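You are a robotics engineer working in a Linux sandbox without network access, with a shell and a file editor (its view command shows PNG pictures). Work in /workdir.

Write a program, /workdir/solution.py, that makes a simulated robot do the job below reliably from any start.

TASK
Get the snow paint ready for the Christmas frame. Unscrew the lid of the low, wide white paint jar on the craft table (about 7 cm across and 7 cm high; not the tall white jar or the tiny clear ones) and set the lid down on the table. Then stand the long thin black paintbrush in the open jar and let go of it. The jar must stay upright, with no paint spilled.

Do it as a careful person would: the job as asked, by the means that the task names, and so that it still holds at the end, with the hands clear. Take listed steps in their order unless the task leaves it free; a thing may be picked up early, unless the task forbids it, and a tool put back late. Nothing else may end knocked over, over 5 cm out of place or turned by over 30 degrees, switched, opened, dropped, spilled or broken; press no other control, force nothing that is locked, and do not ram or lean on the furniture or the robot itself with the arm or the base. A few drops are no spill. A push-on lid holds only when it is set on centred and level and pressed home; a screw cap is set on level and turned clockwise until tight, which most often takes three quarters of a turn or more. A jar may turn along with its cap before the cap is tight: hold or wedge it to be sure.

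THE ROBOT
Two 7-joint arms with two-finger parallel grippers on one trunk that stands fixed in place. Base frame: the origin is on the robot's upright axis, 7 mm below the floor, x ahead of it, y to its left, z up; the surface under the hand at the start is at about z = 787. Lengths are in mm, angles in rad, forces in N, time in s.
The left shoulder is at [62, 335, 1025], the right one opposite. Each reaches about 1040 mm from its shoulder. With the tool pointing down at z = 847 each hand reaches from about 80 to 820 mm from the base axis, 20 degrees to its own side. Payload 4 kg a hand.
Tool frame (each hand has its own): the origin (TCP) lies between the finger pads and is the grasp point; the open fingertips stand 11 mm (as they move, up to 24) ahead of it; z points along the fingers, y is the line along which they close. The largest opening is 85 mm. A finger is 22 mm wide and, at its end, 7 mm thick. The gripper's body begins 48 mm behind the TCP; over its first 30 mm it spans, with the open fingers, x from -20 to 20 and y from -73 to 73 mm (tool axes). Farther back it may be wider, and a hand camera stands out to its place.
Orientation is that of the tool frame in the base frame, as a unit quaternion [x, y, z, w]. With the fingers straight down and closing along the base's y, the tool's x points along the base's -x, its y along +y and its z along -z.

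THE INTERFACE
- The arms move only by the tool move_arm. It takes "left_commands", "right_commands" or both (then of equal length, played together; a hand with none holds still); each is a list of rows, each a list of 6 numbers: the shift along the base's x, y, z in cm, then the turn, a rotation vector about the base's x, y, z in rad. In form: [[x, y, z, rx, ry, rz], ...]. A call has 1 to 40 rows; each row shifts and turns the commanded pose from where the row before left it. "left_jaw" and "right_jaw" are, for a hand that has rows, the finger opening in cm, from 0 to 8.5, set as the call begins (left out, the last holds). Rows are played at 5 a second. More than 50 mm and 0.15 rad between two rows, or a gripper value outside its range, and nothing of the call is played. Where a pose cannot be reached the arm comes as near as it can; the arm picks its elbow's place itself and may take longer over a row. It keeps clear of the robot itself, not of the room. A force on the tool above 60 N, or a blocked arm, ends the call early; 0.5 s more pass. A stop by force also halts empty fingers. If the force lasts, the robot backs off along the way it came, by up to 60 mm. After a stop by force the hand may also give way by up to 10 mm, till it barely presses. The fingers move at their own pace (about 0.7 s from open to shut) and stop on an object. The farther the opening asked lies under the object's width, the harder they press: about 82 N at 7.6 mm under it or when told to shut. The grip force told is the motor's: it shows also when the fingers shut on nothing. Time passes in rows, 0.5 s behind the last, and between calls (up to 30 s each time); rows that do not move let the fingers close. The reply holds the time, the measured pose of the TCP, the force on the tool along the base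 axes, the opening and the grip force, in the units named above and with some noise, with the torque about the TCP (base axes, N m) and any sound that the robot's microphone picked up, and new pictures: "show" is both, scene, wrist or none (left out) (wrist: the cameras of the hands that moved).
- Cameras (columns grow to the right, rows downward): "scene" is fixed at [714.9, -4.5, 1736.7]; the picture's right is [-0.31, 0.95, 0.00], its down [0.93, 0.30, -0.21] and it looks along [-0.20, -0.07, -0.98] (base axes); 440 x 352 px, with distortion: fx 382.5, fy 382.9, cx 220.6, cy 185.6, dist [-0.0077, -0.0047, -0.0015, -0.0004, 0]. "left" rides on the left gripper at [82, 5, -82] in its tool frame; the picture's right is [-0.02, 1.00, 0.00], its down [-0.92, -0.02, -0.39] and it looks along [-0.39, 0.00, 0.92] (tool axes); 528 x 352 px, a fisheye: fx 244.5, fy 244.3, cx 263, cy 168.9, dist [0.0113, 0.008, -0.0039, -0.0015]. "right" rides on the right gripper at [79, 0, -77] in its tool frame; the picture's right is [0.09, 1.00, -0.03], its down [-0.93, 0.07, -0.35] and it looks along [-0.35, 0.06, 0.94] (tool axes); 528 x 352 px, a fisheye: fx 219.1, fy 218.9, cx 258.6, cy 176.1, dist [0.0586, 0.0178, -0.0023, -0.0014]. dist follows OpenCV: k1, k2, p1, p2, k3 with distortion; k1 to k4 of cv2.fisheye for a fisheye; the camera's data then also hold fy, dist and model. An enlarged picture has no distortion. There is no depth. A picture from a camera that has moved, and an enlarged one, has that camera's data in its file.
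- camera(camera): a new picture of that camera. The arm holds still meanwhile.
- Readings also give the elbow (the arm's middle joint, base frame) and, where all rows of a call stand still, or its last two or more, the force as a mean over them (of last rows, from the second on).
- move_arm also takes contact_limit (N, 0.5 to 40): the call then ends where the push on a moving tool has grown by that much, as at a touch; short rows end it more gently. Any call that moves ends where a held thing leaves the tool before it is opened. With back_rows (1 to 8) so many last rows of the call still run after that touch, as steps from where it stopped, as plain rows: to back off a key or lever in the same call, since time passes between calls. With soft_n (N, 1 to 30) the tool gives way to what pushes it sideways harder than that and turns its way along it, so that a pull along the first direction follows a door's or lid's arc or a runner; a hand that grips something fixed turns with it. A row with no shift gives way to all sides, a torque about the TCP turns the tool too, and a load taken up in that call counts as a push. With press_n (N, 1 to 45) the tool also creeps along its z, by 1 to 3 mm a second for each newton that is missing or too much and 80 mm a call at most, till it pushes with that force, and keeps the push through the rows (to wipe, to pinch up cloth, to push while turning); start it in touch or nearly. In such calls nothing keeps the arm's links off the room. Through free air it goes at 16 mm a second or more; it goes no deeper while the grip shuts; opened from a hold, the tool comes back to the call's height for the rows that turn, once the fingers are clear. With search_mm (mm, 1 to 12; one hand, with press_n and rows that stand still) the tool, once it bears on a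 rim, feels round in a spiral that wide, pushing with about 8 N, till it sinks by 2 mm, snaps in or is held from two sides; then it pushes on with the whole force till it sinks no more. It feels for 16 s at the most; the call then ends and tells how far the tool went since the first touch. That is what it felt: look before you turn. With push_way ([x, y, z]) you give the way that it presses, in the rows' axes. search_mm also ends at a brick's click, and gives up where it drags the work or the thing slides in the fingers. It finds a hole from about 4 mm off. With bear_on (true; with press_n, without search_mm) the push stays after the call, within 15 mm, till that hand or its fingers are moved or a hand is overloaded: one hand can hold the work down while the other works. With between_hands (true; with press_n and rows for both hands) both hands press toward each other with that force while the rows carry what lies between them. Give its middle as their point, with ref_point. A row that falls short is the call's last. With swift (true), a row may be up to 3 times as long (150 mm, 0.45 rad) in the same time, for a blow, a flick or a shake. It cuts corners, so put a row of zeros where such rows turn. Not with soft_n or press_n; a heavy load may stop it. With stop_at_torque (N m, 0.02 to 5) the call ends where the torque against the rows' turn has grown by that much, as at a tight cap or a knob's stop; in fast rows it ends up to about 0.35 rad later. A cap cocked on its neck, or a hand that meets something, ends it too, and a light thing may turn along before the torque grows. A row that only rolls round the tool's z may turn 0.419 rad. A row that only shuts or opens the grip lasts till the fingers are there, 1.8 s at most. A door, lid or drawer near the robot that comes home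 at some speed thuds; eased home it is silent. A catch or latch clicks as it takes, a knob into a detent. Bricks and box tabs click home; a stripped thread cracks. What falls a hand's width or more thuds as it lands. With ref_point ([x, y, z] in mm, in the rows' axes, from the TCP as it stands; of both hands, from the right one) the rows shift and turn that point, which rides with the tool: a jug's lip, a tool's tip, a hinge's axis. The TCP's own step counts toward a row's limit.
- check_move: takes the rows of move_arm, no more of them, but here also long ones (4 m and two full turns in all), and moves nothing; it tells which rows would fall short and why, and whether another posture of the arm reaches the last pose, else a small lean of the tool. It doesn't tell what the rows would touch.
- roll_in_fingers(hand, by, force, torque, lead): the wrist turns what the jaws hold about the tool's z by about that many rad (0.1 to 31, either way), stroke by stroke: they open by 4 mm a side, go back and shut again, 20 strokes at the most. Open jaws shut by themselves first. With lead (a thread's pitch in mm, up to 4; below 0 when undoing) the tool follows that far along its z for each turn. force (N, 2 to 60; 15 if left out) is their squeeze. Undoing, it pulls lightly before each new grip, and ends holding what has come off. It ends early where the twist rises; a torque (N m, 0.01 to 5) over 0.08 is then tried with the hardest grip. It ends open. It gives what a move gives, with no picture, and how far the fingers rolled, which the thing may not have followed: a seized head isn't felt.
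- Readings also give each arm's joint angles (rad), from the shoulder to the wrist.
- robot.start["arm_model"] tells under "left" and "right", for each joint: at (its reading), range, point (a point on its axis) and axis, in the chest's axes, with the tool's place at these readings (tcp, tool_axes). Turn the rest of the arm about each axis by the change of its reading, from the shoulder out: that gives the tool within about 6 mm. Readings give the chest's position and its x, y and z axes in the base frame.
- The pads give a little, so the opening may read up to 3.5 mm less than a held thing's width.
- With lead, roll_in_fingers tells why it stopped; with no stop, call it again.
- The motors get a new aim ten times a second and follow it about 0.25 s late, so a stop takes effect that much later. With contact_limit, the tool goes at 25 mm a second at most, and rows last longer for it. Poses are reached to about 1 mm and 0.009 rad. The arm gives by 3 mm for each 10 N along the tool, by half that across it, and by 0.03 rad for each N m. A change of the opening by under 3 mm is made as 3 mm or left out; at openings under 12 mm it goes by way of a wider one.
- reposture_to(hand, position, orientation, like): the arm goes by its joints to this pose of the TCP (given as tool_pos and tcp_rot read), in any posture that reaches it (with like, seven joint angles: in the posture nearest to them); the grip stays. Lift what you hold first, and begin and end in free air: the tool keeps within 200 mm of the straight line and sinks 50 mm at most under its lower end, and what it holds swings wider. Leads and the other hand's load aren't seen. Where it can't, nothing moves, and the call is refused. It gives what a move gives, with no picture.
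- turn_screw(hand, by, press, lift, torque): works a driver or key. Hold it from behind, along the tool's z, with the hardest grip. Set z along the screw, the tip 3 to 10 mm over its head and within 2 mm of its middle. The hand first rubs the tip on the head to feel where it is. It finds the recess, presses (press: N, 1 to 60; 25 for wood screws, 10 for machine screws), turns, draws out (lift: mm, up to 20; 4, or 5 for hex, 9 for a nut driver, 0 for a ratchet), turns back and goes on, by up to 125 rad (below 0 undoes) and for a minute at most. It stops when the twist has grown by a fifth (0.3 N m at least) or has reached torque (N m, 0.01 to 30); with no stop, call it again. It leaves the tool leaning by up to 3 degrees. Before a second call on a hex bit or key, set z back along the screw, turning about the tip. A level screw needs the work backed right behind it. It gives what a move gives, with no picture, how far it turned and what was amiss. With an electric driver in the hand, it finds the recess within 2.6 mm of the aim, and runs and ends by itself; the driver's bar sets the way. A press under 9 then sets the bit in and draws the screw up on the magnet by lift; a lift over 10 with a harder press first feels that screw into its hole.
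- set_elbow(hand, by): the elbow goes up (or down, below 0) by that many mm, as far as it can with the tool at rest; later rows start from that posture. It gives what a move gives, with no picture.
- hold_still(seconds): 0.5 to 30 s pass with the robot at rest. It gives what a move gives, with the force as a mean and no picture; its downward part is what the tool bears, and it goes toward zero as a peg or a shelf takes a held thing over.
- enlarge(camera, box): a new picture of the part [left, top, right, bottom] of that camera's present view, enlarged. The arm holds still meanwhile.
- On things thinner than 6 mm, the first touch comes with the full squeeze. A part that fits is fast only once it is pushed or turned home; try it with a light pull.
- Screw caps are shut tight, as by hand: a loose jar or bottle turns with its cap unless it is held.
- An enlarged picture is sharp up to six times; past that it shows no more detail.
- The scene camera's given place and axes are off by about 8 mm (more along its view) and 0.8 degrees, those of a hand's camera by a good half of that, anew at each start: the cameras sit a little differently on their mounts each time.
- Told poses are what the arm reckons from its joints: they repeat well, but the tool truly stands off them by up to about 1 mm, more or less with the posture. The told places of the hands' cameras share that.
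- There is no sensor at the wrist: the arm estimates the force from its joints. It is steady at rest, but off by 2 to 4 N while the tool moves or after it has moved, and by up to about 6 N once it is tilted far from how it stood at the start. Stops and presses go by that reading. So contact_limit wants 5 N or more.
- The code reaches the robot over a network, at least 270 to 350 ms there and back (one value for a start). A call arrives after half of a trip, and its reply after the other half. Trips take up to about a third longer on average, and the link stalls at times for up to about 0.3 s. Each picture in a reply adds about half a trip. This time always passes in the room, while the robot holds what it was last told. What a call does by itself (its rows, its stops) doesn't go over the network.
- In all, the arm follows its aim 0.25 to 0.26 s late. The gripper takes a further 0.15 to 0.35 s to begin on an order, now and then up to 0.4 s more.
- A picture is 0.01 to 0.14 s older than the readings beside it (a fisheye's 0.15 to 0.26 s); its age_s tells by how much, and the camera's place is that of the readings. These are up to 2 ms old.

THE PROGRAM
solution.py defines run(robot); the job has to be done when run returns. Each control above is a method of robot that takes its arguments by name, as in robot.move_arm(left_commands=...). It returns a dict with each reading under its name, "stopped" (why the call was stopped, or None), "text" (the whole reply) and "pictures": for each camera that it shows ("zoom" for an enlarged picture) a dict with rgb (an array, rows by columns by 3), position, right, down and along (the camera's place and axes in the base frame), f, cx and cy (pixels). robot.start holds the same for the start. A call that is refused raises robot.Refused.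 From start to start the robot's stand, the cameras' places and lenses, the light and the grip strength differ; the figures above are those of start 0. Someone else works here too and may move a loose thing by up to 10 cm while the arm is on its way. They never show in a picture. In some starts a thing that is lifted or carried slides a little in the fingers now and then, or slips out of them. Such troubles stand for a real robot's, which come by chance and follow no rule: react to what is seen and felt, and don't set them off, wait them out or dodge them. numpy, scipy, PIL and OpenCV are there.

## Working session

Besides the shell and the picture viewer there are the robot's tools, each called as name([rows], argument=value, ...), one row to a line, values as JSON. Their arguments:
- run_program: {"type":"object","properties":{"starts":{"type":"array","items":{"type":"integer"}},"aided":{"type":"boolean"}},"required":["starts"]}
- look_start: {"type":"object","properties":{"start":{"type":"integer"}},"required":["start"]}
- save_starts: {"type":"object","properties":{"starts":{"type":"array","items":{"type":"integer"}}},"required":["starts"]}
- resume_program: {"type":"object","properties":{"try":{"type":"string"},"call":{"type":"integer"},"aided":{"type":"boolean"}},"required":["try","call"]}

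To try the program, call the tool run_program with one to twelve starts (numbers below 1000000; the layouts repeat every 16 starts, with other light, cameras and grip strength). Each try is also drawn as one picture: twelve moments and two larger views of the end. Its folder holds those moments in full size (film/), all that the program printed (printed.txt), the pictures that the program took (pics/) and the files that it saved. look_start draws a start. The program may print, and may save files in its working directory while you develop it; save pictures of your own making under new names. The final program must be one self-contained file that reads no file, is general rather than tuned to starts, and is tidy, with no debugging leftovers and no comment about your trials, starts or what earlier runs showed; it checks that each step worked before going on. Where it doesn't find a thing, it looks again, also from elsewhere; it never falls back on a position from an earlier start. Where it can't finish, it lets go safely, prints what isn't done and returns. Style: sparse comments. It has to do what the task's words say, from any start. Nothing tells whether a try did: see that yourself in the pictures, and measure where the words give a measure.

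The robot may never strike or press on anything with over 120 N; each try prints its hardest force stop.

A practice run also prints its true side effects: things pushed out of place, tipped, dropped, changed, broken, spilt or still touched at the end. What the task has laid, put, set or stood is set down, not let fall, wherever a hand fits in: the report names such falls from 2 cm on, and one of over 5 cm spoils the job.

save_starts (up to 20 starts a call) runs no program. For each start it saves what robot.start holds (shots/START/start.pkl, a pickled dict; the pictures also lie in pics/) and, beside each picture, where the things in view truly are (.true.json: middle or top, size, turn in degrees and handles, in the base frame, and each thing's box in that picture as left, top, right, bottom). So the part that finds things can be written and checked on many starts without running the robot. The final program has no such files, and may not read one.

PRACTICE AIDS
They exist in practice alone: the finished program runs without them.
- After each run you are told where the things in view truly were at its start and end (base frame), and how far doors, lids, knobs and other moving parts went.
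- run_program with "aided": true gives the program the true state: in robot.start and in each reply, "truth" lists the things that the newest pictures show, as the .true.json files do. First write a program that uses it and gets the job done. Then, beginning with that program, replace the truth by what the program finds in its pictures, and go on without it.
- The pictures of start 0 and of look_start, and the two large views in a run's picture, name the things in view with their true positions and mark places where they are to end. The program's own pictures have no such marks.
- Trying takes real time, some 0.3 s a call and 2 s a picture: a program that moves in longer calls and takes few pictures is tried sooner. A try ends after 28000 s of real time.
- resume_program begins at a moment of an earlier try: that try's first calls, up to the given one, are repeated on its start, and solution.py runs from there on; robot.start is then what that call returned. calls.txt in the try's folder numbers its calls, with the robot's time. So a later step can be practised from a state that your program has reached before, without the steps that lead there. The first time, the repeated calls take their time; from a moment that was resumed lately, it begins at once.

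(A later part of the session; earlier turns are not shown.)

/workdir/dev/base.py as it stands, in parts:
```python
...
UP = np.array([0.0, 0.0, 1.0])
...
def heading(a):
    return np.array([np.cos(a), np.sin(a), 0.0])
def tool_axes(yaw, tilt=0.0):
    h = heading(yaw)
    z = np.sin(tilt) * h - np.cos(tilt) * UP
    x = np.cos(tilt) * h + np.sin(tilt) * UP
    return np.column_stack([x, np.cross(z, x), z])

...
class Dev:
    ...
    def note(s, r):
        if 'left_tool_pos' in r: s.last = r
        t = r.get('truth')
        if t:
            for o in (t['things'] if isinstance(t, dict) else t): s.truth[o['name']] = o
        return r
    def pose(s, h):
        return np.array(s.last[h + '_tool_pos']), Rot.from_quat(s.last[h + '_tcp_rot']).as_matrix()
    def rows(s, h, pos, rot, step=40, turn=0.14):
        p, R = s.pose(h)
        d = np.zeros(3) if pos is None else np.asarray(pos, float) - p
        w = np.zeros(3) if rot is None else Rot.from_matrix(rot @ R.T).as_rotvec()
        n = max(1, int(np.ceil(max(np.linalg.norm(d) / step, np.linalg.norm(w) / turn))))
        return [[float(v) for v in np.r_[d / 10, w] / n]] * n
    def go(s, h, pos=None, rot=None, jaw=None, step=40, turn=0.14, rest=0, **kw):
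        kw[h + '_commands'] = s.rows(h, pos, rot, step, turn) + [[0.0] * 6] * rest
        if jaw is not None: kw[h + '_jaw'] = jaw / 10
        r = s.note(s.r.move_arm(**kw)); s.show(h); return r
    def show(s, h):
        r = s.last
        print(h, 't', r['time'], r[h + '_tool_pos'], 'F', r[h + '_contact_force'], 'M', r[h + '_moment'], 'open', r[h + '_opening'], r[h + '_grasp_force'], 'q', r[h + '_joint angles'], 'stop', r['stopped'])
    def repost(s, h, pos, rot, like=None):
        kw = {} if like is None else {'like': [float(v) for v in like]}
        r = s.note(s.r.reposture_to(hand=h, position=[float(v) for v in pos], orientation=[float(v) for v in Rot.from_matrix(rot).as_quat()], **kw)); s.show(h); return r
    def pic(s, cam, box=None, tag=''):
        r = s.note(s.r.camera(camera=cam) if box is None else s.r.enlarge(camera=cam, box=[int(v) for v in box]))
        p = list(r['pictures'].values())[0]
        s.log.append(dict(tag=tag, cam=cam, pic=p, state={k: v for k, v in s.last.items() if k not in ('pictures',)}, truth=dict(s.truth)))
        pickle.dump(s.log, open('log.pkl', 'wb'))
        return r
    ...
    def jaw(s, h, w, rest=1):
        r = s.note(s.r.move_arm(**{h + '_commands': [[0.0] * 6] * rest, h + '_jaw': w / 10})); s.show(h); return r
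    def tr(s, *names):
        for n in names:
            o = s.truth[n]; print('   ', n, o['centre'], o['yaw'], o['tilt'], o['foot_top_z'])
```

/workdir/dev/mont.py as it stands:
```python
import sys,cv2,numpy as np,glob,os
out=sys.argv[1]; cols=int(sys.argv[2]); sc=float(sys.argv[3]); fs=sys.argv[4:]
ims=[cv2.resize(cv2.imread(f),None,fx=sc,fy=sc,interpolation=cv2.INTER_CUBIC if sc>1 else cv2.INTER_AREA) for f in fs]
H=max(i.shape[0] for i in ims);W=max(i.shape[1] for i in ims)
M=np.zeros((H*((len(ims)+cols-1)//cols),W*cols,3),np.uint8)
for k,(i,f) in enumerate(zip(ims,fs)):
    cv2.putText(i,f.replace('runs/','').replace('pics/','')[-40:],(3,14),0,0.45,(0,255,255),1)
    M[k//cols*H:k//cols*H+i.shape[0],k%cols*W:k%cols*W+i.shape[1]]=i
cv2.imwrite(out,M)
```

run_program(starts=[0], aided=true)

```text
start 0: the program ran to its end; ended at 50 s after 25 calls; force stops 0; side effects: none; picture: runs/006_start0/film.png
truly, at the start (base frame, mm): snow paint jar middle [584.0, -137.0, 816.0], turned -105.0 degrees; fine paintbrush middle [786.0, 32.0, 791.0], turned 17.0 degrees; snow paint jar lid middle [584.0, -137.0, 846.0], turned -105.0 degrees; clear wrapper middle [725.0, 60.0, 793.0], its own corners [[691.0, 67.0, 788.0], [696.0, 42.0, 788.0], [757.0, 59.0, 788.0], [755.0, 74.0, 788.0]], 72% lying open; soft dusting brush middle [599.0, -309.0, 793.0], turned -94.0 degrees
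truly, at the end (base frame, mm): snow paint jar middle [584.0, -137.0, 816.0], turned -105.0 degrees; fine paintbrush middle [786.0, 32.0, 791.0], turned 17.0 degrees; snow paint jar lid middle [584.0, -137.0, 846.0], turned -105.0 degrees; clear wrapper middle [725.0, 60.0, 793.0], its own corners [[691.0, 67.0, 788.0], [696.0, 42.0, 788.0], [757.0, 59.0, 788.0], [755.0, 74.0, 788.0]], 72% lying open; paste spatula middle [805.0, -27.0, 795.0], turned -152.0 degrees; small sorting dish middle [715.0, -163.0, 800.0], turned -78.0 degrees; soft dusting brush middle [599.0, -309.0, 793.0], turned -94.0 degrees; flat paintbrush middle [672.0, -322.0, 792.0], turned -87.0 degrees; Christmas frame middle [859.0, 198.0, 802.0], turned -92.0 degrees; fox card middle [697.0, 350.0, 788.0], turned -83.0 degrees; craft glue tube middle [944.0, -64.0, 797.0], turned 86.0 degrees; holly leaf middle [955.0, 0.0, 790.0], turned -96.0 degrees; small pine cone middle [964.0, -35.0, 797.0], turned -96.0 degrees; pine needle pick middle [980.0, -97.0, 789.0], turned -38.0 degrees; paper deer cutout middle [795.0, 365.0, 788.0], turned 18.0 degrees
4, 0.24] open 85.2 0.0 q [0.735, 1.148, 0.45, 2.238, -2.789, 1.564, 2.806] stop stopped in row 11 (left hand): the force on the tool changed by as much as was asked; the commanded pose now lies on the row's line, as far along as the tool got
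left t 26.3 [560.5, -0.1, 811.4] F [-2.6, 1.6, 0.5] M [-0.1, -0.04, 0.27] open 85.2 0.0 q [0.735, 1.15, 0.449, 2.238, -2.791, 1.569, 2.808] stop None
TILT 72 24.399999999999977 71.63041495471532
left t 27.5 [559.9, 0.2, 856.7] F [-1.9, 1.1, -0.8] M [-0.1, 0.08, 0.17] open 85.2 0.1 q [0.75, 1.023, 0.489, 2.283, -2.735, 1.504, 2.78] stop None
left t 29.1 [560.0, -0.1, 818.8] F [0.8, 0.4, 0.2] M [-0.02, 0.36, 0.17] open 85.2 0.1 q [0.759, 1.086, 0.489, 2.246, -2.74, 1.47, 2.78] stop None
left t 32.1 [560.2, -0.1, 804.9] F [-1.9, 3.2, 0.7] M [-0.19, 0.14, 0.14] open 85.2 0.1 q [0.759, 1.115, 0.483, 2.231, -2.749, 1.468, 2.779] stop stopped in row 11 (left hand): the force on the tool changed by as much as was asked; the commanded pose now lies on the row's line, as far along as the tool got
left t 33.4 [560.2, 0.0, 805.1] F [-1.0, 2.8, -0.1] M [-0.22, 0.08, 0.1] open 85.2 0.1 q [0.759, 1.117, 0.483, 2.232, -2.752, 1.471, 2.78] stop None
TILT 68 18.100000000000023 67.7651709794752
left t 34.7 [560.2, -0.2, 856.5] F [-0.1, 1.7, -1.6] M [-0.32, -0.02, 0.05] open 85.2 0.1 q [0.782, 0.969, 0.532, 2.272, -2.683, 1.382, 2.745] stop None
left t 36.6 [560.1, 0.1, 816.5] F [-1.3, 1.7, -1.1] M [-0.25, -0.11, 0.21] open 85.2 0.0 q [0.937, 0.853, 0.695, 2.082, -2.258, 0.81, 2.292] stop None
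left t 39.9 [559.8, 0.2, 802.9] F [-2.0, 1.1, -0.6] M [-0.18, -0.16, 0.4] open 85.2 0.0 q [0.941, 0.895, 0.696, 2.087, -2.307, 0.845, 2.321] stop stopped in row 12 (left hand): the force on the tool changed by as much as was asked; the commanded pose now lies on the row's line, as far along as the tool got
left t 41.2 [559.9, 0.2, 802.9] F [-1.9, 1.0, -0.9] M [-0.17, -0.17, 0.39] open 85.2 0.2 q [0.941, 0.897, 0.696, 2.087, -2.307, 0.846, 2.321] stop None
TILT 45 15.899999999999977 45.290605835901914
left t 42.4 [559.8, -0.5, 856.8] F [-0.3, 3.1, -0.5] M [-0.34, 0.03, -0.09] open 85.2 0.1 q [0.951, 0.747, 0.709, 2.077, -2.147, 0.735, 2.211] stop None
left t 44.2 [560.6, 0.8, 887.3] F [-0.6, 1.4, 0.1] M [-0.08, 0.14, 0.08] open 85.2 0.1 q [0.826, 1.016, 0.625, 2.304, -2.717, 1.576, 2.688] stop None
right t 48.7 [384.3, -82.2, 951.0] F [0.8, -1.7, -0.3] M [0.23, 0.03, 0.14] open 85.2 0.1 q [-0.456, 0.588, -0.473, 2.489, -1.74, 0.881, 3.065] stop None
```

```bash
cd /workdir; cat runs/006_start0/printed.txt | sed 's/ q \[[^]]*\]//; s/ stop None//' | cut -c1-130; python3 dev/mont.py v/a.png 2 1.5 $(ls runs/006_start0/pics/*.png | tail -2)
```

```text
left t 5.6 [560.2, -0.9, 897.8] F [-1.0, 2.1, -0.6] M [-0.22, 0.09, 0.15] open 85.2 0.0
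left t 7.5 [560.0, 0.1, 842.0] F [-0.3, 0.4, 1.2] M [0.15, 0.31, 0.31] open 85.2 0.1
left t 10.7 [559.9, 0.0, 825.0] F [-2.2, 1.7, 0.9] M [-0.01, 0.24, 0.29] open 85.2 0.1 stop stopped in row 12 (left hand): the for
left t 12.1 [559.9, 0.0, 825.0] F [-1.9, 1.7, 1.6] M [0.06, 0.27, 0.28] open 85.2 0.0
TILT 80 38.0 79.77025332662234
left t 13.1 [559.7, -0.0, 856.6] F [-1.0, 1.8, -1.1] M [-0.23, 0.03, 0.08] open 85.2 0.1
left t 14.7 [559.7, 0.1, 831.9] F [-0.6, 1.8, 1.3] M [0.06, 0.34, 0.23] open 85.2 0.1
left t 17.7 [560.4, 0.3, 818.2] F [-2.7, 2.3, -1.4] M [-0.25, -0.14, 0.26] open 85.2 0.0 stop stopped in row 11 (left hand): the f
left t 19.0 [559.6, -0.0, 818.7] F [-1.7, 2.0, -1.0] M [-0.21, -0.08, 0.14] open 85.2 0.0
TILT 76 31.700000000000045 75.69334900563082
left t 20.1 [559.7, 0.3, 857.1] F [-0.7, 0.8, 1.2] M [0.07, 0.24, -0.01] open 85.2 0.2
left t 21.8 [560.4, -0.3, 823.9] F [-2.0, 1.0, 2.5] M [0.18, 0.34, 0.31] open 85.2 0.2
left t 24.9 [560.6, -0.2, 811.1] F [-2.0, 1.5, -0.3] M [-0.18, -0.04, 0.24] open 85.2 0.0 stop stopped in row 11 (left hand): the 
left t 26.3 [560.5, -0.1, 811.4] F [-2.6, 1.6, 0.5] M [-0.1, -0.04, 0.27] open 85.2 0.0
TILT 72 24.399999999999977 71.63041495471532
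left t 27.5 [559.9, 0.2, 856.7] F [-1.9, 1.1, -0.8] M [-0.1, 0.08, 0.17] open 85.2 0.1
left t 29.1 [560.0, -0.1, 818.8] F [0.8, 0.4, 0.2] M [-0.02, 0.36, 0.17] open 85.2 0.1
left t 32.1 [560.2, -0.1, 804.9] F [-1.9, 3.2, 0.7] M [-0.19, 0.14, 0.14] open 85.2 0.1 stop stopped in row 11 (left hand): the fo
left t 33.4 [560.2, 0.0, 805.1] F [-1.0, 2.8, -0.1] M [-0.22, 0.08, 0.1] open 85.2 0.1
TILT 68 18.100000000000023 67.7651709794752
left t 34.7 [560.2, -0.2, 856.5] F [-0.1, 1.7, -1.6] M [-0.32, -0.02, 0.05] open 85.2 0.1
left t 36.6 [560.1, 0.1, 816.5] F [-1.3, 1.7, -1.1] M [-0.25, -0.11, 0.21] open 85.2 0.0
left t 39.9 [559.8, 0.2, 802.9] F [-2.0, 1.1, -0.6] M [-0.18, -0.16, 0.4] open 85.2 0.0 stop stopped in row 12 (left hand): the fo
left t 41.2 [559.9, 0.2, 802.9] F [-1.9, 1.0, -0.9] M [-0.17, -0.17, 0.39] open 85.2 0.2
TILT 45 15.899999999999977 45.290605835901914
left t 42.4 [559.8, -0.5, 856.8] F [-0.3, 3.1, -0.5] M [-0.34, 0.03, -0.09] open 85.2 0.1
left t 44.2 [560.6, 0.8, 887.3] F [-0.6, 1.4, 0.1] M [-0.08, 0.14, 0.08] open 85.2 0.1
right t 48.7 [384.3, -82.2, 951.0] F [0.8, -1.7, -0.3] M [0.23, 0.03, 0.14] open 85.2 0.1
```

View /workdir/v/a.png

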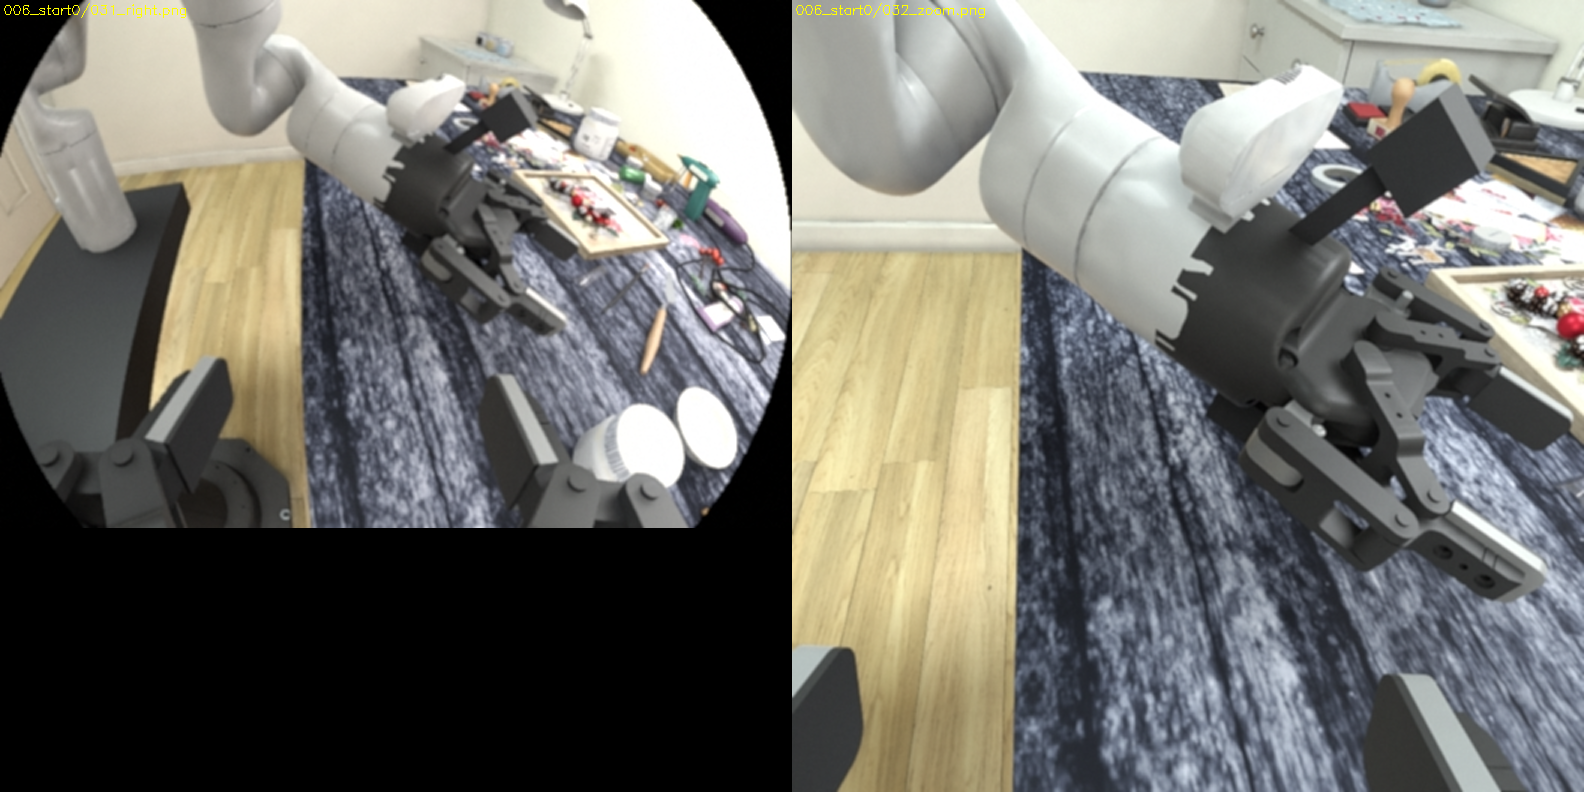

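```bash
cd /workdir; cat > dev/e2.py <<'EOF'
def run(robot):
    d = Dev(robot)
    jar = np.array(d.truth['snow paint jar']['centre']); tz = d.truth['snow paint jar']['foot_top_z'][0]
    J = np.r_[jar[:2], tz]
    yaw = np.arctan2(jar[1] - 335, jar[0] - 62) - 0.25
    tilt = np.radians(73)
    d.repost('right', J + 200 * UP + 60 * heading(yaw-1), tool_axes(yaw), [0.1, 0.7, -0.5, 1.3, 0.4, 1.3, -1.3])
    d.repost('left', J + 110 * UP - 110 * heading(yaw), tool_axes(yaw, tilt), [0.8, 0.95, 0.6, 2.2, 0.6, -1.5, -0.5])
    d.go('left', J + 45 * UP - 85 * heading(yaw), tool_axes(yaw, tilt), step=20)
    d.go('left', J + 30 * UP - 6 * heading(yaw), step=15, contact_limit=10)
    for w in (70, 61):
        d.jaw('left', w)
    d.pic('left'); d.tr('snow paint jar')
    d.go('right', J + 130 * UP, tool_axes(yaw))
    d.pic('right')
    d.go('right', J + 71 * UP, step=10, contact_limit=10, jaw=76)
    d.pic('right'); d.pic('left')
    if np.linalg.norm(d.pose('right')[0] - J - 71 * UP) > 3: print(d.last['text']); return
    for a in (-0.9, 0.9):
        print(robot.check_move(right_commands=d.rows('right', None, tool_axes(yaw + a), turn=0.1))['text'])
        d.go('right', None, tool_axes(yaw + a), turn=0.03, contact_limit=6, stop_at_torque=0.25)
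        x = d.pose('right')[1][:, 0]; print('FREE', np.arctan2(x[1], x[0]) - yaw); d.show('left')
        d.pic('left')
        d.go('right', J + 71 * UP, tool_axes(yaw))
    A = 0.42
    d.go('right', J + 71 * UP, tool_axes(yaw - A))
    for k in range(14):
        d.jaw('right', 58)
        r = d.go('right', d.pose('right')[0] + 0.5 * UP, tool_axes(yaw - A + 0.15), turn=0.1)
        r = d.go('right', None, tool_axes(yaw + A), turn=0.1, rest=3); d.show('left')
        p = d.pose('right')[0]
        d.go('right', p + 4 * UP, rest=3); d.show('left')
        d.pic('left'); d.tr('snow paint jar', 'snow paint jar lid')
        if d.truth['snow paint jar lid']['foot_top_z'][0] > tz + 58: break
        d.go('right', p)
        d.jaw('right', 74)
        d.go('right', J + (71 + .5 * k) * UP, tool_axes(yaw - A))
    d.go('right', J + 110 * UP, contact_limit=10)
    d.pic('left'); d.pic('right')
    S = J + np.array([-110, -70, 0])
    d.go('right', S + 110 * UP)
    d.pic('left'); d.pic('left', [160, 100, 370, 300])
    d.go('right', S + 35 * UP, step=20)
    r = d.go('right', S + 5 * UP, step=2, contact_limit=6)
    d.jaw('right', 85)
    d.go('right', S + 150 * UP)
    d.pic('right'); d.tr('snow paint jar', 'snow paint jar lid')
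    d.jaw('left', 85)
    d.go('left', J + 45 * UP - 85 * heading(yaw))
    d.pic('scene', [145, 165, 220, 225])
EOF
cat dev/base.py dev/e2.py > solution.py
```

```text
(no output)
```

run_program(starts=[0], aided=true)

```text
start 0: the program ran to its end; ended at 192 s after 104 calls; force stops 0; side effects: none; picture: runs/007_start0/film.png
truly, at the start (base frame, mm): snow paint jar middle [584.0, -137.0, 816.0], turned -105.0 degrees; fine paintbrush middle [786.0, 32.0, 791.0], turned 17.0 degrees; snow paint jar lid middle [584.0, -137.0, 846.0], turned -105.0 degrees; clear wrapper middle [725.0, 60.0, 793.0], its own corners [[691.0, 67.0, 788.0], [696.0, 42.0, 788.0], [757.0, 59.0, 788.0], [755.0, 74.0, 788.0]], 72% lying open; soft dusting brush middle [599.0, -309.0, 793.0], turned -94.0 degrees
truly, at the end (base frame, mm): snow paint jar middle [583.0, -138.0, 816.0], turned -106.0 degrees; fine paintbrush middle [786.0, 32.0, 791.0], turned 17.0 degrees; snow paint jar lid middle [475.0, -207.0, 795.0], turned -32.0 degrees; small sorting dish middle [715.0, -163.0, 800.0], turned -78.0 degrees; soft dusting brush middle [599.0, -309.0, 793.0], turned -94.0 degrees; paste spatula middle [805.0, -27.0, 795.0], turned -152.0 degrees; clear wrapper middle [725.0, 60.0, 793.0], its own corners [[691.0, 67.0, 788.0], [696.0, 42.0, 788.0], [757.0, 59.0, 788.0], [755.0, 74.0, 788.0]], 72% lying open; flat paintbrush middle [672.0, -322.0, 792.0], turned -87.0 degrees; sponge middle [761.0, -400.0, 804.0]; craft glue tube middle [944.0, -64.0, 797.0], turned 86.0 degrees; Christmas frame middle [859.0, 198.0, 802.0], turned -92.0 degrees; holly leaf middle [955.0, 0.0, 790.0], turned -96.0 degrees; small pine cone middle [964.0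, -35.0, 797.0], turned -96.0 degrees; pine needle pick middle [980.0, -97.0, 789.0], turned -38.0 degrees; fox card middle [697.0, 350.0, 788.0], turned -83.0 degrees
-0.213, 1.351, 0.164, 1.04, -1.871] stop None
right t 170.1 [583.2, -137.8, 862.2] F [0.1, 2.1, 0.5] M [-0.18, 0.18, -0.12] open 63.6 47.6 q [0.22, 0.77, -0.243, 1.349, 0.197, 1.045, -1.747] stop None
right t 172.9 [583.2, -137.8, 862.3] F [0.9, 0.8, 0.1] M [0.0, 0.2, -0.1] open 63.6 47.8 q [0.12, 0.799, -0.424, 1.342, 0.337, 1.073, -1.164] stop None
left t 172.9 [579.9, -132.4, 817.7] F [-1.3, 3.4, 1.6] M [-0.13, 0.01, 0.1] open 66.5 45.2 q [0.841, 1.14, 0.428, 1.923, 0.428, -1.316, -0.422] stop None
right t 174.5 [583.7, -137.2, 865.2] F [1.3, 1.1, -0.1] M [-0.1, 0.24, -0.13] open 63.6 47.9 q [0.122, 0.796, -0.426, 1.335, 0.335, 1.082, -1.162] stop None
left t 174.5 [579.9, -132.4, 817.7] F [-1.4, 3.3, 1.7] M [-0.12, -0.01, 0.08] open 66.5 45.8 q [0.841, 1.14, 0.428, 1.923, 0.428, -1.316, -0.422] stop None
    snow paint jar [583.0, -138.0, 816.0] -106.0 0 [787.0, 845.0]
    snow paint jar lid [584.0, -138.0, 854.0] -32.0 0 [846.0, 862.0]
right t 177.1 [584.6, -136.9, 897.8] F [-0.7, 1.9, -1.8] M [-0.29, 0.0, -0.21] open 63.6 47.4 q [0.122, 0.759, -0.431, 1.292, 0.314, 1.157, -1.145] stop None
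right t 180.0 [472.9, -207.5, 896.7] F [2.5, 1.5, -0.3] M [-0.13, 0.49, -0.1] open 63.6 47.4 q [-0.059, 0.511, -0.492, 1.775, 0.284, 0.929, -1.124] stop None
right t 182.5 [474.0, -206.6, 821.9] F [0.4, 1.0, 1.3] M [-0.12, 0.04, -0.02] open 63.6 47.6 q [0.002, 0.635, -0.412, 1.857, 0.358, 0.724, -1.185] stop None
right t 185.4 [474.0, -206.7, 807.0] F [0.0, -0.6, 1.0] M [0.2, 0.14, -0.13] open 63.6 47.5 q [0.003, 0.665, -0.412, 1.868, 0.387, 0.691, -1.211] stop stopped in row 10 (right hand): the force on the tool changed by as much as was asked; the commanded pose now lies on the row's line, as far along as the tool got
right t 186.8 [474.1, -206.7, 807.0] F [0.4, -0.7, 0.6] M [0.21, 0.11, -0.13] open 85.2 0.0 q [0.003, 0.665, -0.41, 1.868, 0.387, 0.691, -1.211] stop None
right t 188.5 [474.1, -207.5, 937.5] F [0.2, 0.9, -1.1] M [-0.17, 0.09, -0.29] open 85.2 0.0 q [-0.065, 0.454, -0.496, 1.709, 0.237, 1.04, -1.082] stop None
    snow paint jar [583.0, -138.0, 816.0] -106.0 0 [787.0, 845.0]
    snow paint jar lid [475.0, -207.0, 795.0] -32.0 0 [787.0, 803.0]
left t 190.4 [579.8, -132.3, 817.7] F [-1.6, 3.1, -0.4] M [-0.06, 0.05, 0.1] open 84.8 0.1 q [0.841, 1.138, 0.428, 1.923, 0.429, -1.312, -0.424] stop None
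left t 191.8 [537.2, -66.9, 831.9] F [-0.6, 1.8, -1.5] M [-0.09, -0.06, 0.08] open 84.8 0.1 q [0.787, 1.101, 0.461, 2.161, 0.494, -1.524, -0.344] stop None
```

```bash
cd /workdir; head -2 runs/007_start0/printed.txt; cat runs/007_start0/printed.txt | sed 's/ q \[[^]]*\]//; s/ stop None//; s/snow paint //; s/, /,/g' | cut -c1-150 | head -100
```

```text
right t 12.8 [559.3, -191.6, 987.1] F [0.2, 0.9, 1.6] M [-0.1, 0.1, -0.21] open 85.2 0.0 q [0.012, 0.585, -0.45, 1.307, 0.253, 1.304, -1.452] stop None
left t 22.7 [523.3, -45.8, 896.9] F [-2.6, 0.0, -0.4] M [0.12, 0.03, 0.33] open 85.2 0.0 q [0.794, 0.916, 0.536, 2.272, 0.606, -1.477, -0.367] stop None
right t 12.8 [559.3,-191.6,987.1] F [0.2,0.9,1.6] M [-0.1,0.1,-0.21] open 85.2 0.0
left t 22.7 [523.3,-45.8,896.9] F [-2.6,0.0,-0.4] M [0.12,0.03,0.33] open 85.2 0.0
left t 24.4 [537.3,-65.3,831.9] F [-1.1,3.3,-1.0] M [-0.19,0.08,0.24] open 85.2 0.1
left t 28.4 [579.6,-132.9,817.2] F [-0.8,1.1,-0.7] M [-0.17,0.17,0.24] open 85.2 0.1
left t 29.9 [579.8,-132.5,817.5] F [-0.6,1.1,-0.7] M [-0.2,0.18,0.21] open 70.4 0.1
left t 31.3 [579.8,-132.0,817.8] F [-0.8,0.8,-1.5] M [-0.26,0.05,0.28] open 66.8 47.6
    jar [583.0,-138.0,816.0] -106.0 0 [787.0,844.0]
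right t 33.2 [585.1,-137.9,917.0] F [0.3,0.3,1.0] M [-0.05,0.1,-0.11] open 85.2 0.6
right t 36.9 [583.2,-135.5,858.2] F [0.4,0.0,3.0] M [0.07,0.13,-0.01] open 76.3 0.0
every row is in reach
right t 45.2 [583.6,-135.8,858.1] F [0.5,0.9,0.4] M [-0.14,0.15,-0.06] open 76.3 0.1
FREE -0.9050299395935802
left t 45.2 [579.9,-132.0,817.8] F [-0.6,0.6,-0.9] M [-0.26,0.06,0.33] open 66.8 47.6
right t 47.9 [584.1,-137.6,857.5] F [-0.5,0.3,1.0] M [-0.01,0.0,-0.07] open 76.3 0.0
every row is in reach
right t 55.2 [583.8,-137.6,857.9] F [1.4,0.2,1.0] M [0.06,0.38,-0.12] open 76.3 0.2
FREE 0.9050993933284837
left t 55.2 [579.8,-132.0,817.8] F [-0.9,0.8,-1.6] M [-0.26,0.05,0.3] open 66.8 47.1
right t 57.9 [584.0,-136.1,858.3] F [0.4,-0.1,0.0] M [0.02,0.21,-0.02] open 76.3 0.1
right t 59.4 [584.1,-138.0,858.0] F [0.0,0.3,0.4] M [-0.02,-0.03,-0.14] open 76.3 0.1
right t 61.5 [583.4,-137.9,857.7] F [-1.0,1.2,0.3] M [-0.2,0.01,-0.09] open 63.6 47.3
right t 62.9 [583.5,-137.9,857.8] F [-0.5,0.4,0.2] M [-0.3,0.32,-0.07] open 63.6 47.1
right t 65.7 [583.7,-137.9,858.4] F [0.6,0.6,0.9] M [-0.09,0.05,-0.15] open 63.6 47.2
left t 65.7 [579.8,-132.0,818.0] F [-0.2,0.9,1.6] M [0.1,0.16,0.24] open 66.8 47.1
right t 67.3 [583.8,-138.2,859.8] F [1.0,0.7,-4.3] M [-0.21,-0.16,-0.12] open 63.6 47.2
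left t 67.3 [580.1,-132.9,819.3] F [-1.7,1.6,2.9] M [-0.02,0.13,0.19] open 66.8 47.0
    jar [583.0,-138.0,817.0] -106.0 0 [789.0,846.0]
    jar lid [583.0,-138.0,848.0] -58.0 0 [840.0,856.0]
right t 68.9 [583.8,-137.7,859.5] F [2.0,-0.6,-2.7] M [-0.14,0.01,-0.13] open 63.6 46.8
right t 71.1 [584.0,-137.6,858.8] F [2.1,0.7,0.8] M [-0.05,0.27,-0.1] open 74.5 0.0
right t 73.4 [583.8,-136.7,860.1] F [1.2,0.5,0.8] M [0.11,0.1,-0.08] open 74.5 0.0
right t 75.5 [583.3,-137.2,860.5] F [-1.5,0.1,1.4] M [-0.06,0.13,-0.15] open 63.9 47.6
right t 76.8 [583.0,-137.0,860.7] F [-3.1,0.2,1.6] M [-0.15,0.2,-0.17] open 63.9 47.7
right t 79.6 [583.1,-136.9,861.1] F [-0.4,-0.2,3.1] M [-0.12,0.43,-0.16] open 63.9 47.8
left t 79.6 [580.3,-132.2,817.8] F [1.2,2.8,1.9] M [-0.07,-0.01,0.21] open 66.8 47.3
right t 81.2 [583.5,-137.0,862.1] F [0.5,-0.2,-5.0] M [-0.15,0.42,-0.16] open 63.9 47.4
left t 81.2 [580.6,-132.1,818.8] F [1.3,3.0,3.5] M [-0.04,0.06,0.23] open 66.8 47.4
    jar [584.0,-138.0,817.0] -106.0 0 [789.0,846.0]
    jar lid [584.0,-138.0,848.0] -9.0 0 [840.0,856.0]
right t 82.7 [583.1,-136.9,861.8] F [0.7,-0.8,-3.8] M [-0.1,0.37,-0.17] open 63.9 47.9
right t 84.9 [583.0,-136.8,861.3] F [2.0,1.3,0.9] M [-0.12,0.42,-0.18] open 74.0 0.1
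right t 86.9 [584.2,-136.6,860.5] F [0.2,0.7,0.2] M [-0.05,0.08,-0.09] open 74.0 0.1
right t 89.0 [583.2,-136.8,860.8] F [-2.2,-1.3,3.1] M [-0.08,0.37,-0.16] open 64.4 49.2
right t 90.3 [583.3,-137.0,861.0] F [-3.3,-1.8,1.8] M [0.0,0.18,-0.19] open 64.4 48.7
right t 93.1 [583.4,-137.3,861.4] F [-3.2,-1.6,3.7] M [-0.01,0.27,-0.23] open 64.4 48.6
left t 93.1 [580.4,-132.4,817.9] F [-0.7,3.4,3.3] M [-0.06,0.06,0.43] open 66.8 47.3
right t 94.8 [583.6,-137.0,862.3] F [-1.4,-1.3,-5.7] M [-0.15,0.25,-0.29] open 64.4 47.9
left t 94.8 [580.5,-132.0,818.7] F [-0.8,3.7,4.3] M [0.09,-0.12,0.53] open 66.8 46.7
    jar [584.0,-137.0,817.0] -106.0 1 [788.0,846.0]
    jar lid [584.0,-138.0,849.0] 39.0 1 [840.0,857.0]
right t 96.3 [584.0,-137.0,862.5] F [-1.2,-0.5,-6.1] M [-0.2,0.27,-0.28] open 64.4 48.1
right t 98.1 [583.8,-136.9,863.2] F [1.4,1.1,0.8] M [-0.07,0.34,0.0] open 74.5 0.1
right t 100.2 [584.0,-137.1,859.9] F [-1.5,1.7,0.9] M [-0.14,-0.15,-0.15] open 74.5 0.2
right t 102.2 [583.4,-137.1,860.6] F [-3.3,-0.7,3.5] M [0.01,0.28,-0.14] open 64.8 48.4
right t 103.5 [583.3,-137.1,860.7] F [-1.1,-1.0,2.8] M [0.15,0.22,-0.09] open 64.8 48.8
right t 106.3 [583.4,-137.2,861.3] F [-3.5,-0.9,3.3] M [0.12,-0.17,-0.16] open 64.8 48.0
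left t 106.3 [580.2,-132.2,818.1] F [1.2,2.2,2.0] M [-0.26,0.09,0.32] open 66.5 46.5
right t 107.9 [583.9,-136.9,862.2] F [-2.0,-0.7,-5.0] M [0.09,0.05,-0.15] open 64.8 48.7
left t 107.9 [580.8,-132.1,818.9] F [1.3,2.6,2.5] M [-0.35,0.16,0.34] open 66.5 46.6
    jar [584.0,-138.0,817.0] -106.0 1 [788.0,846.0]
    jar lid [585.0,-138.0,849.0] 88.0 1 [841.0,858.0]
right t 109.4 [583.7,-137.0,861.8] F [-2.6,0.1,-4.3] M [0.04,-0.04,-0.12] open 64.8 48.8
right t 111.2 [583.6,-136.9,862.5] F [0.6,-0.7,0.4] M [0.13,0.23,-0.06] open 74.8 0.1
right t 113.3 [584.7,-137.4,860.7] F [-0.9,0.3,-0.9] M [0.1,-0.13,-0.11] open 74.8 0.1
right t 115.4 [583.3,-137.7,860.7] F [-0.9,-1.1,1.9] M [0.12,0.37,-0.13] open 65.3 49.2
right t 116.7 [583.2,-137.7,860.8] F [-3.8,-0.8,1.3] M [-0.14,0.34,-0.08] open 65.3 49.5
right t 119.6 [583.6,-137.8,861.4] F [-1.1,-0.3,2.0] M [-0.35,0.43,-0.19] open 65.3 49.1
left t 119.6 [580.3,-132.2,818.1] F [0.0,2.2,2.9] M [0.11,-0.11,0.15] open 66.5 47.2
right t 121.2 [584.0,-138.0,862.2] F [-1.7,-0.6,-5.3] M [-0.12,0.21,-0.18] open 65.3 49.6
left t 121.2 [580.8,-132.2,818.9] F [0.6,2.3,3.8] M [0.02,-0.07,0.23] open 66.5 46.5
    jar [584.0,-138.0,817.0] -106.0 1 [788.0,846.0]
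    jar lid [584.0,-138.0,850.0] 136.0 1 [841.0,858.0]
right t 122.7 [583.6,-137.7,861.7] F [0.6,-1.9,-5.5] M [-0.12,0.35,-0.07] open 65.3 48.6
right t 125.0 [583.7,-136.9,861.4] F [1.4,0.1,-0.1] M [0.06,0.24,-0.13] open 73.6 0.1
right t 127.1 [584.2,-136.6,862.2] F [-0.6,-1.1,1.2] M [0.18,-0.06,-0.19] open 74.0 0.0
right t 129.3 [583.0,-137.0,863.2] F [-2.4,0.2,4.2] M [-0.19,0.36,-0.23] open 65.3 49.2
right t 130.5 [583.5,-137.1,863.4] F [-2.0,0.2,1.0] M [-0.08,0.15,-0.15] open 65.3 48.7
right t 133.3 [583.4,-137.1,863.9] F [-3.7,-0.7,2.7] M [0.12,-0.12,-0.16] open 65.3 49.2
left t 133.3 [580.2,-131.9,817.8] F [1.4,2.5,4.0] M [-0.12,0.36,0.21] open 66.5 46.8
right t 135.0 [583.9,-137.2,864.8] F [-2.5,0.0,-5.0] M [-0.1,-0.1,-0.13] open 65.3 48.5
left t 135.0 [580.5,-132.5,818.8] F [2.4,2.9,4.0] M [-0.16,0.42,0.1] open 66.5 46.4
    jar [584.0,-138.0,817.0] -106.0 1 [788.0,846.0]
    jar lid [584.0,-138.0,850.0] -176.0 1 [842.0,859.0]
right t 136.5 [583.5,-137.1,864.7] F [-0.8,-0.6,-4.7] M [-0.17,0.05,-0.2] open 65.3 48.6
right t 138.3 [583.5,-136.8,865.2] F [0.9,-0.1,0.9] M [0.05,0.21,-0.17] open 74.0 0.1
right t 140.3 [584.0,-136.7,861.2] F [1.1,1.4,-0.7] M [-0.11,0.2,-0.14] open 74.0 0.1
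right t 142.5 [583.1,-137.7,861.9] F [-0.8,0.4,2.6] M [-0.12,0.54,-0.17] open 64.8 49.3
right t 143.7 [583.1,-137.6,862.0] F [0.2,0.5,1.1] M [-0.04,0.73,-0.27] open 64.8 49.5
right t 146.5 [583.2,-137.8,862.5] F [-2.5,0.0,2.2] M [-0.51,0.58,-0.09] open 64.8 48.7
left t 146.5 [580.1,-132.2,818.2] F [0.0,2.7,2.1] M [0.22,-0.24,0.1] open 66.5 46.5
right t 148.2 [583.5,-137.4,863.4] F [-0.2,-1.4,-5.8] M [-0.27,0.5,-0.07] open 64.8 48.5
left t 148.2 [580.2,-132.1,818.7] F [-1.0,3.8,3.9] M [0.04,-0.28,0.16] open 66.5 46.3
    jar [584.0,-137.0,817.0] -106.0 1 [788.0,846.0]
    jar lid [584.0,-138.0,851.0] -128.0 1 [842.0,859.0]
right t 149.7 [583.4,-137.7,862.9] F [-1.2,-0.8,-5.1] M [-0.38,0.4,0.0] open 64.8 48.9
right t 151.9 [583.3,-137.5,862.7] F [-0.2,1.3,1.7] M [-0.21,-0.06,-0.07] open 74.5 0.0
right t 154.0 [583.8,-137.0,862.8] F [1.2,0.2,1.1] M [0.09,0.22,-0.13] open 74.5 0.0
right t 156.1 [582.9,-136.8,863.5] F [-2.7,0.1,2.0] M [0.07,0.39,-0.16] open 64.4 48.0
right t 157.3 [583.2,-136.9,863.7] F [-1.5,-0.3,1.9] M [-0.17,0.16,-0.21] open 64.4 47.4
right t 160.1 [583.5,-136.6,863.8] F [-2.6,-0.2,2.2] M [-0.06,0.15,-0.09] open 64.4 47.3
```

```bash
cd /workdir; F=($(ls runs/007_start0/pics/*.png | tail -n +4)); python3 dev/mont.py v/a.png 3 1 ${F[0]} ${F[1]} ${F[2]} ${F[3]} ${F[@]: -6:2} ${F[@]: -3}
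```

```text
(no output)
```

View /workdir/v/a.png

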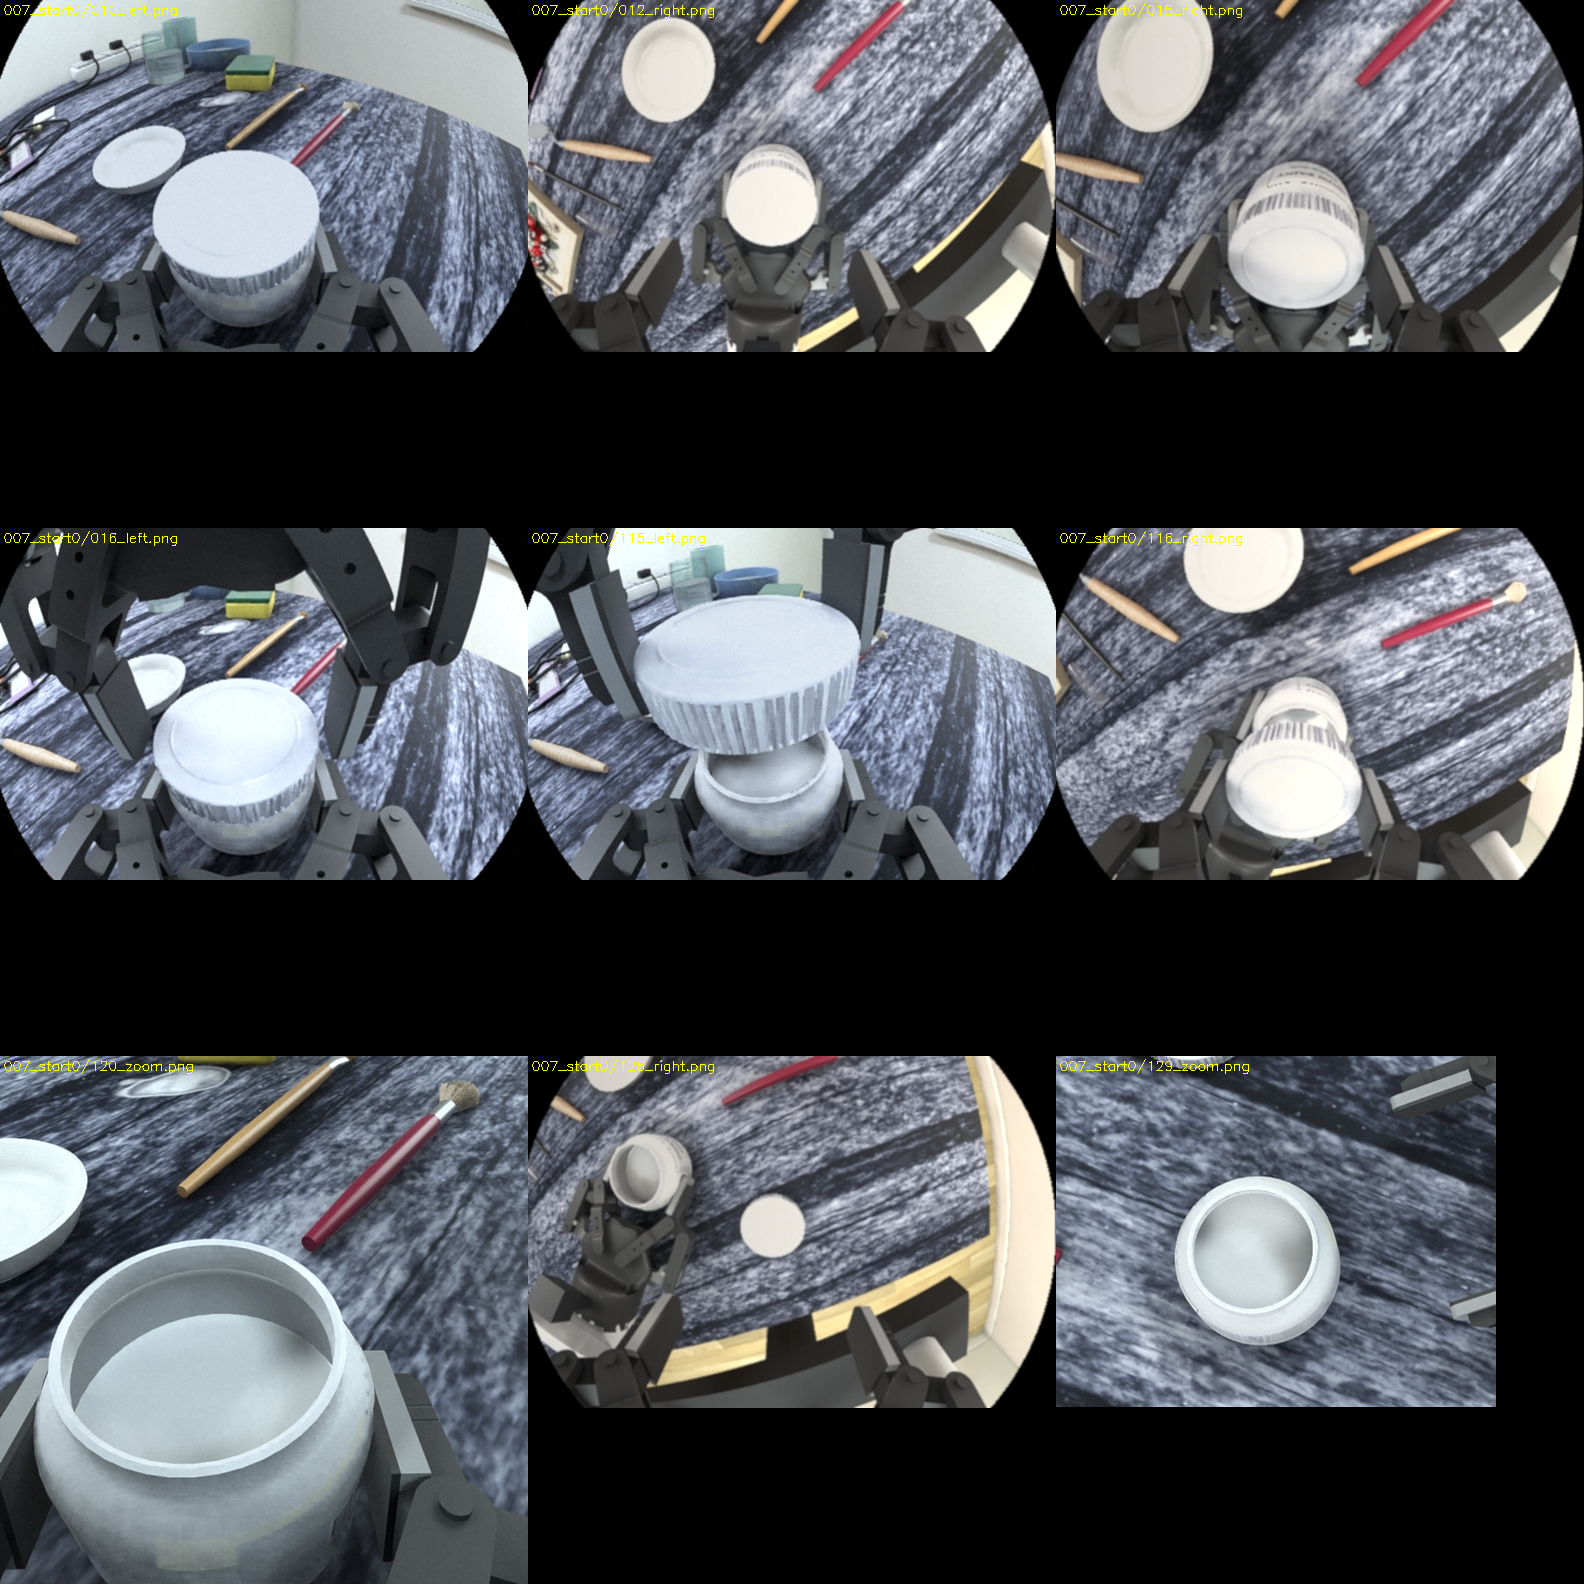

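```bash
cd /workdir; cat > dev/e4.py <<'EOF'
def run(robot):
    d = Dev(robot)
    d.note(robot.hold_still(seconds=0.5))
    d.pic('scene')
    tz = 787.3
    J = np.array([583.3, -137.8, tz])
    d.go('left', [480, 130, tz + 110], tool_axes(-0.9, np.radians(70)))
    B = np.array([786, 32, tz + 3.3]); yaw = np.radians(17); tilt = np.radians(40)
    R = tool_axes(yaw, tilt)
    corner = np.array([-11, 0, 24.0])
    G = B - 35 * heading(yaw); G[2] = tz + 0.8
    P = G - R @ corner
    d.go('right', P + 100 * UP - 30 * heading(yaw), R, jaw=30)
    d.pic('right'); d.pic('left')
    d.go('right', P + 25 * UP, R); d.pic('right')
    d.go('right', P + 6 * UP, R)
    d.go('right', P - 6 * UP, R, step=1, contact_limit=6)
    print('touch', d.pose('right')[0] - P)
    d.go('right', np.r_[P[:2], d.pose('right')[0][2] + 1.8], R)
    d.jaw('right', 0)
    p0, R0 = d.pose('right'); tip = R0.T @ (B + 90 * heading(yaw) - p0); ax = R0.T @ heading(yaw)
    d.pic('right')
    d.go('right', p0 + 30 * UP, step=10)
    d.pic('right'); d.pic('scene'); d.tr('fine paintbrush'); d.pic('left')
    d.go('right', p0 + 110 * UP - 60 * heading(yaw), step=20)
    lean = np.radians(30); yaw2 = 0.5
    R1 = tool_axes(yaw2, tilt - np.pi / 2 + lean); a = R1 @ ax
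    T = J + 5 * UP + 18 * heading(yaw2)
    d.go('right', T - 90 * a - R1 @ tip, R1, step=20, turn=0.1)
    d.pic('right'); d.pic('left'); d.pic('left', [170, 40, 370, 240]); d.pic('scene'); d.tr('fine paintbrush')
    for s in (50, 25, 10, 0):
        d.go('right', T - s * a - R1 @ tip, R1, step=8, contact_limit=6)
        d.pic('right'); d.pic('left', [170, 40, 370, 240]); d.tr('fine paintbrush', 'snow paint jar'); print('expected', T - (s + 90) * a)
    d.jaw('right', 14); d.pic('right'); d.pic('left', [170, 40, 370, 240]); d.tr('fine paintbrush')
    d.jaw('right', 60)
    d.go('right', d.pose('right')[0] - 60 * R1[:, 2], step=10)
    d.pic('right'); d.pic('left', [170, 40, 370, 240]); d.tr('fine paintbrush')
    d.go('right', [450, -300, 1000])
    robot.hold_still(seconds=5)
    d.pic('left', [170, 40, 370, 240]); d.pic('scene', [130, 150, 230, 230]); d.tr('fine paintbrush')
EOF
cat dev/base.py dev/e4.py > solution.py
```

```text
(no output)
```

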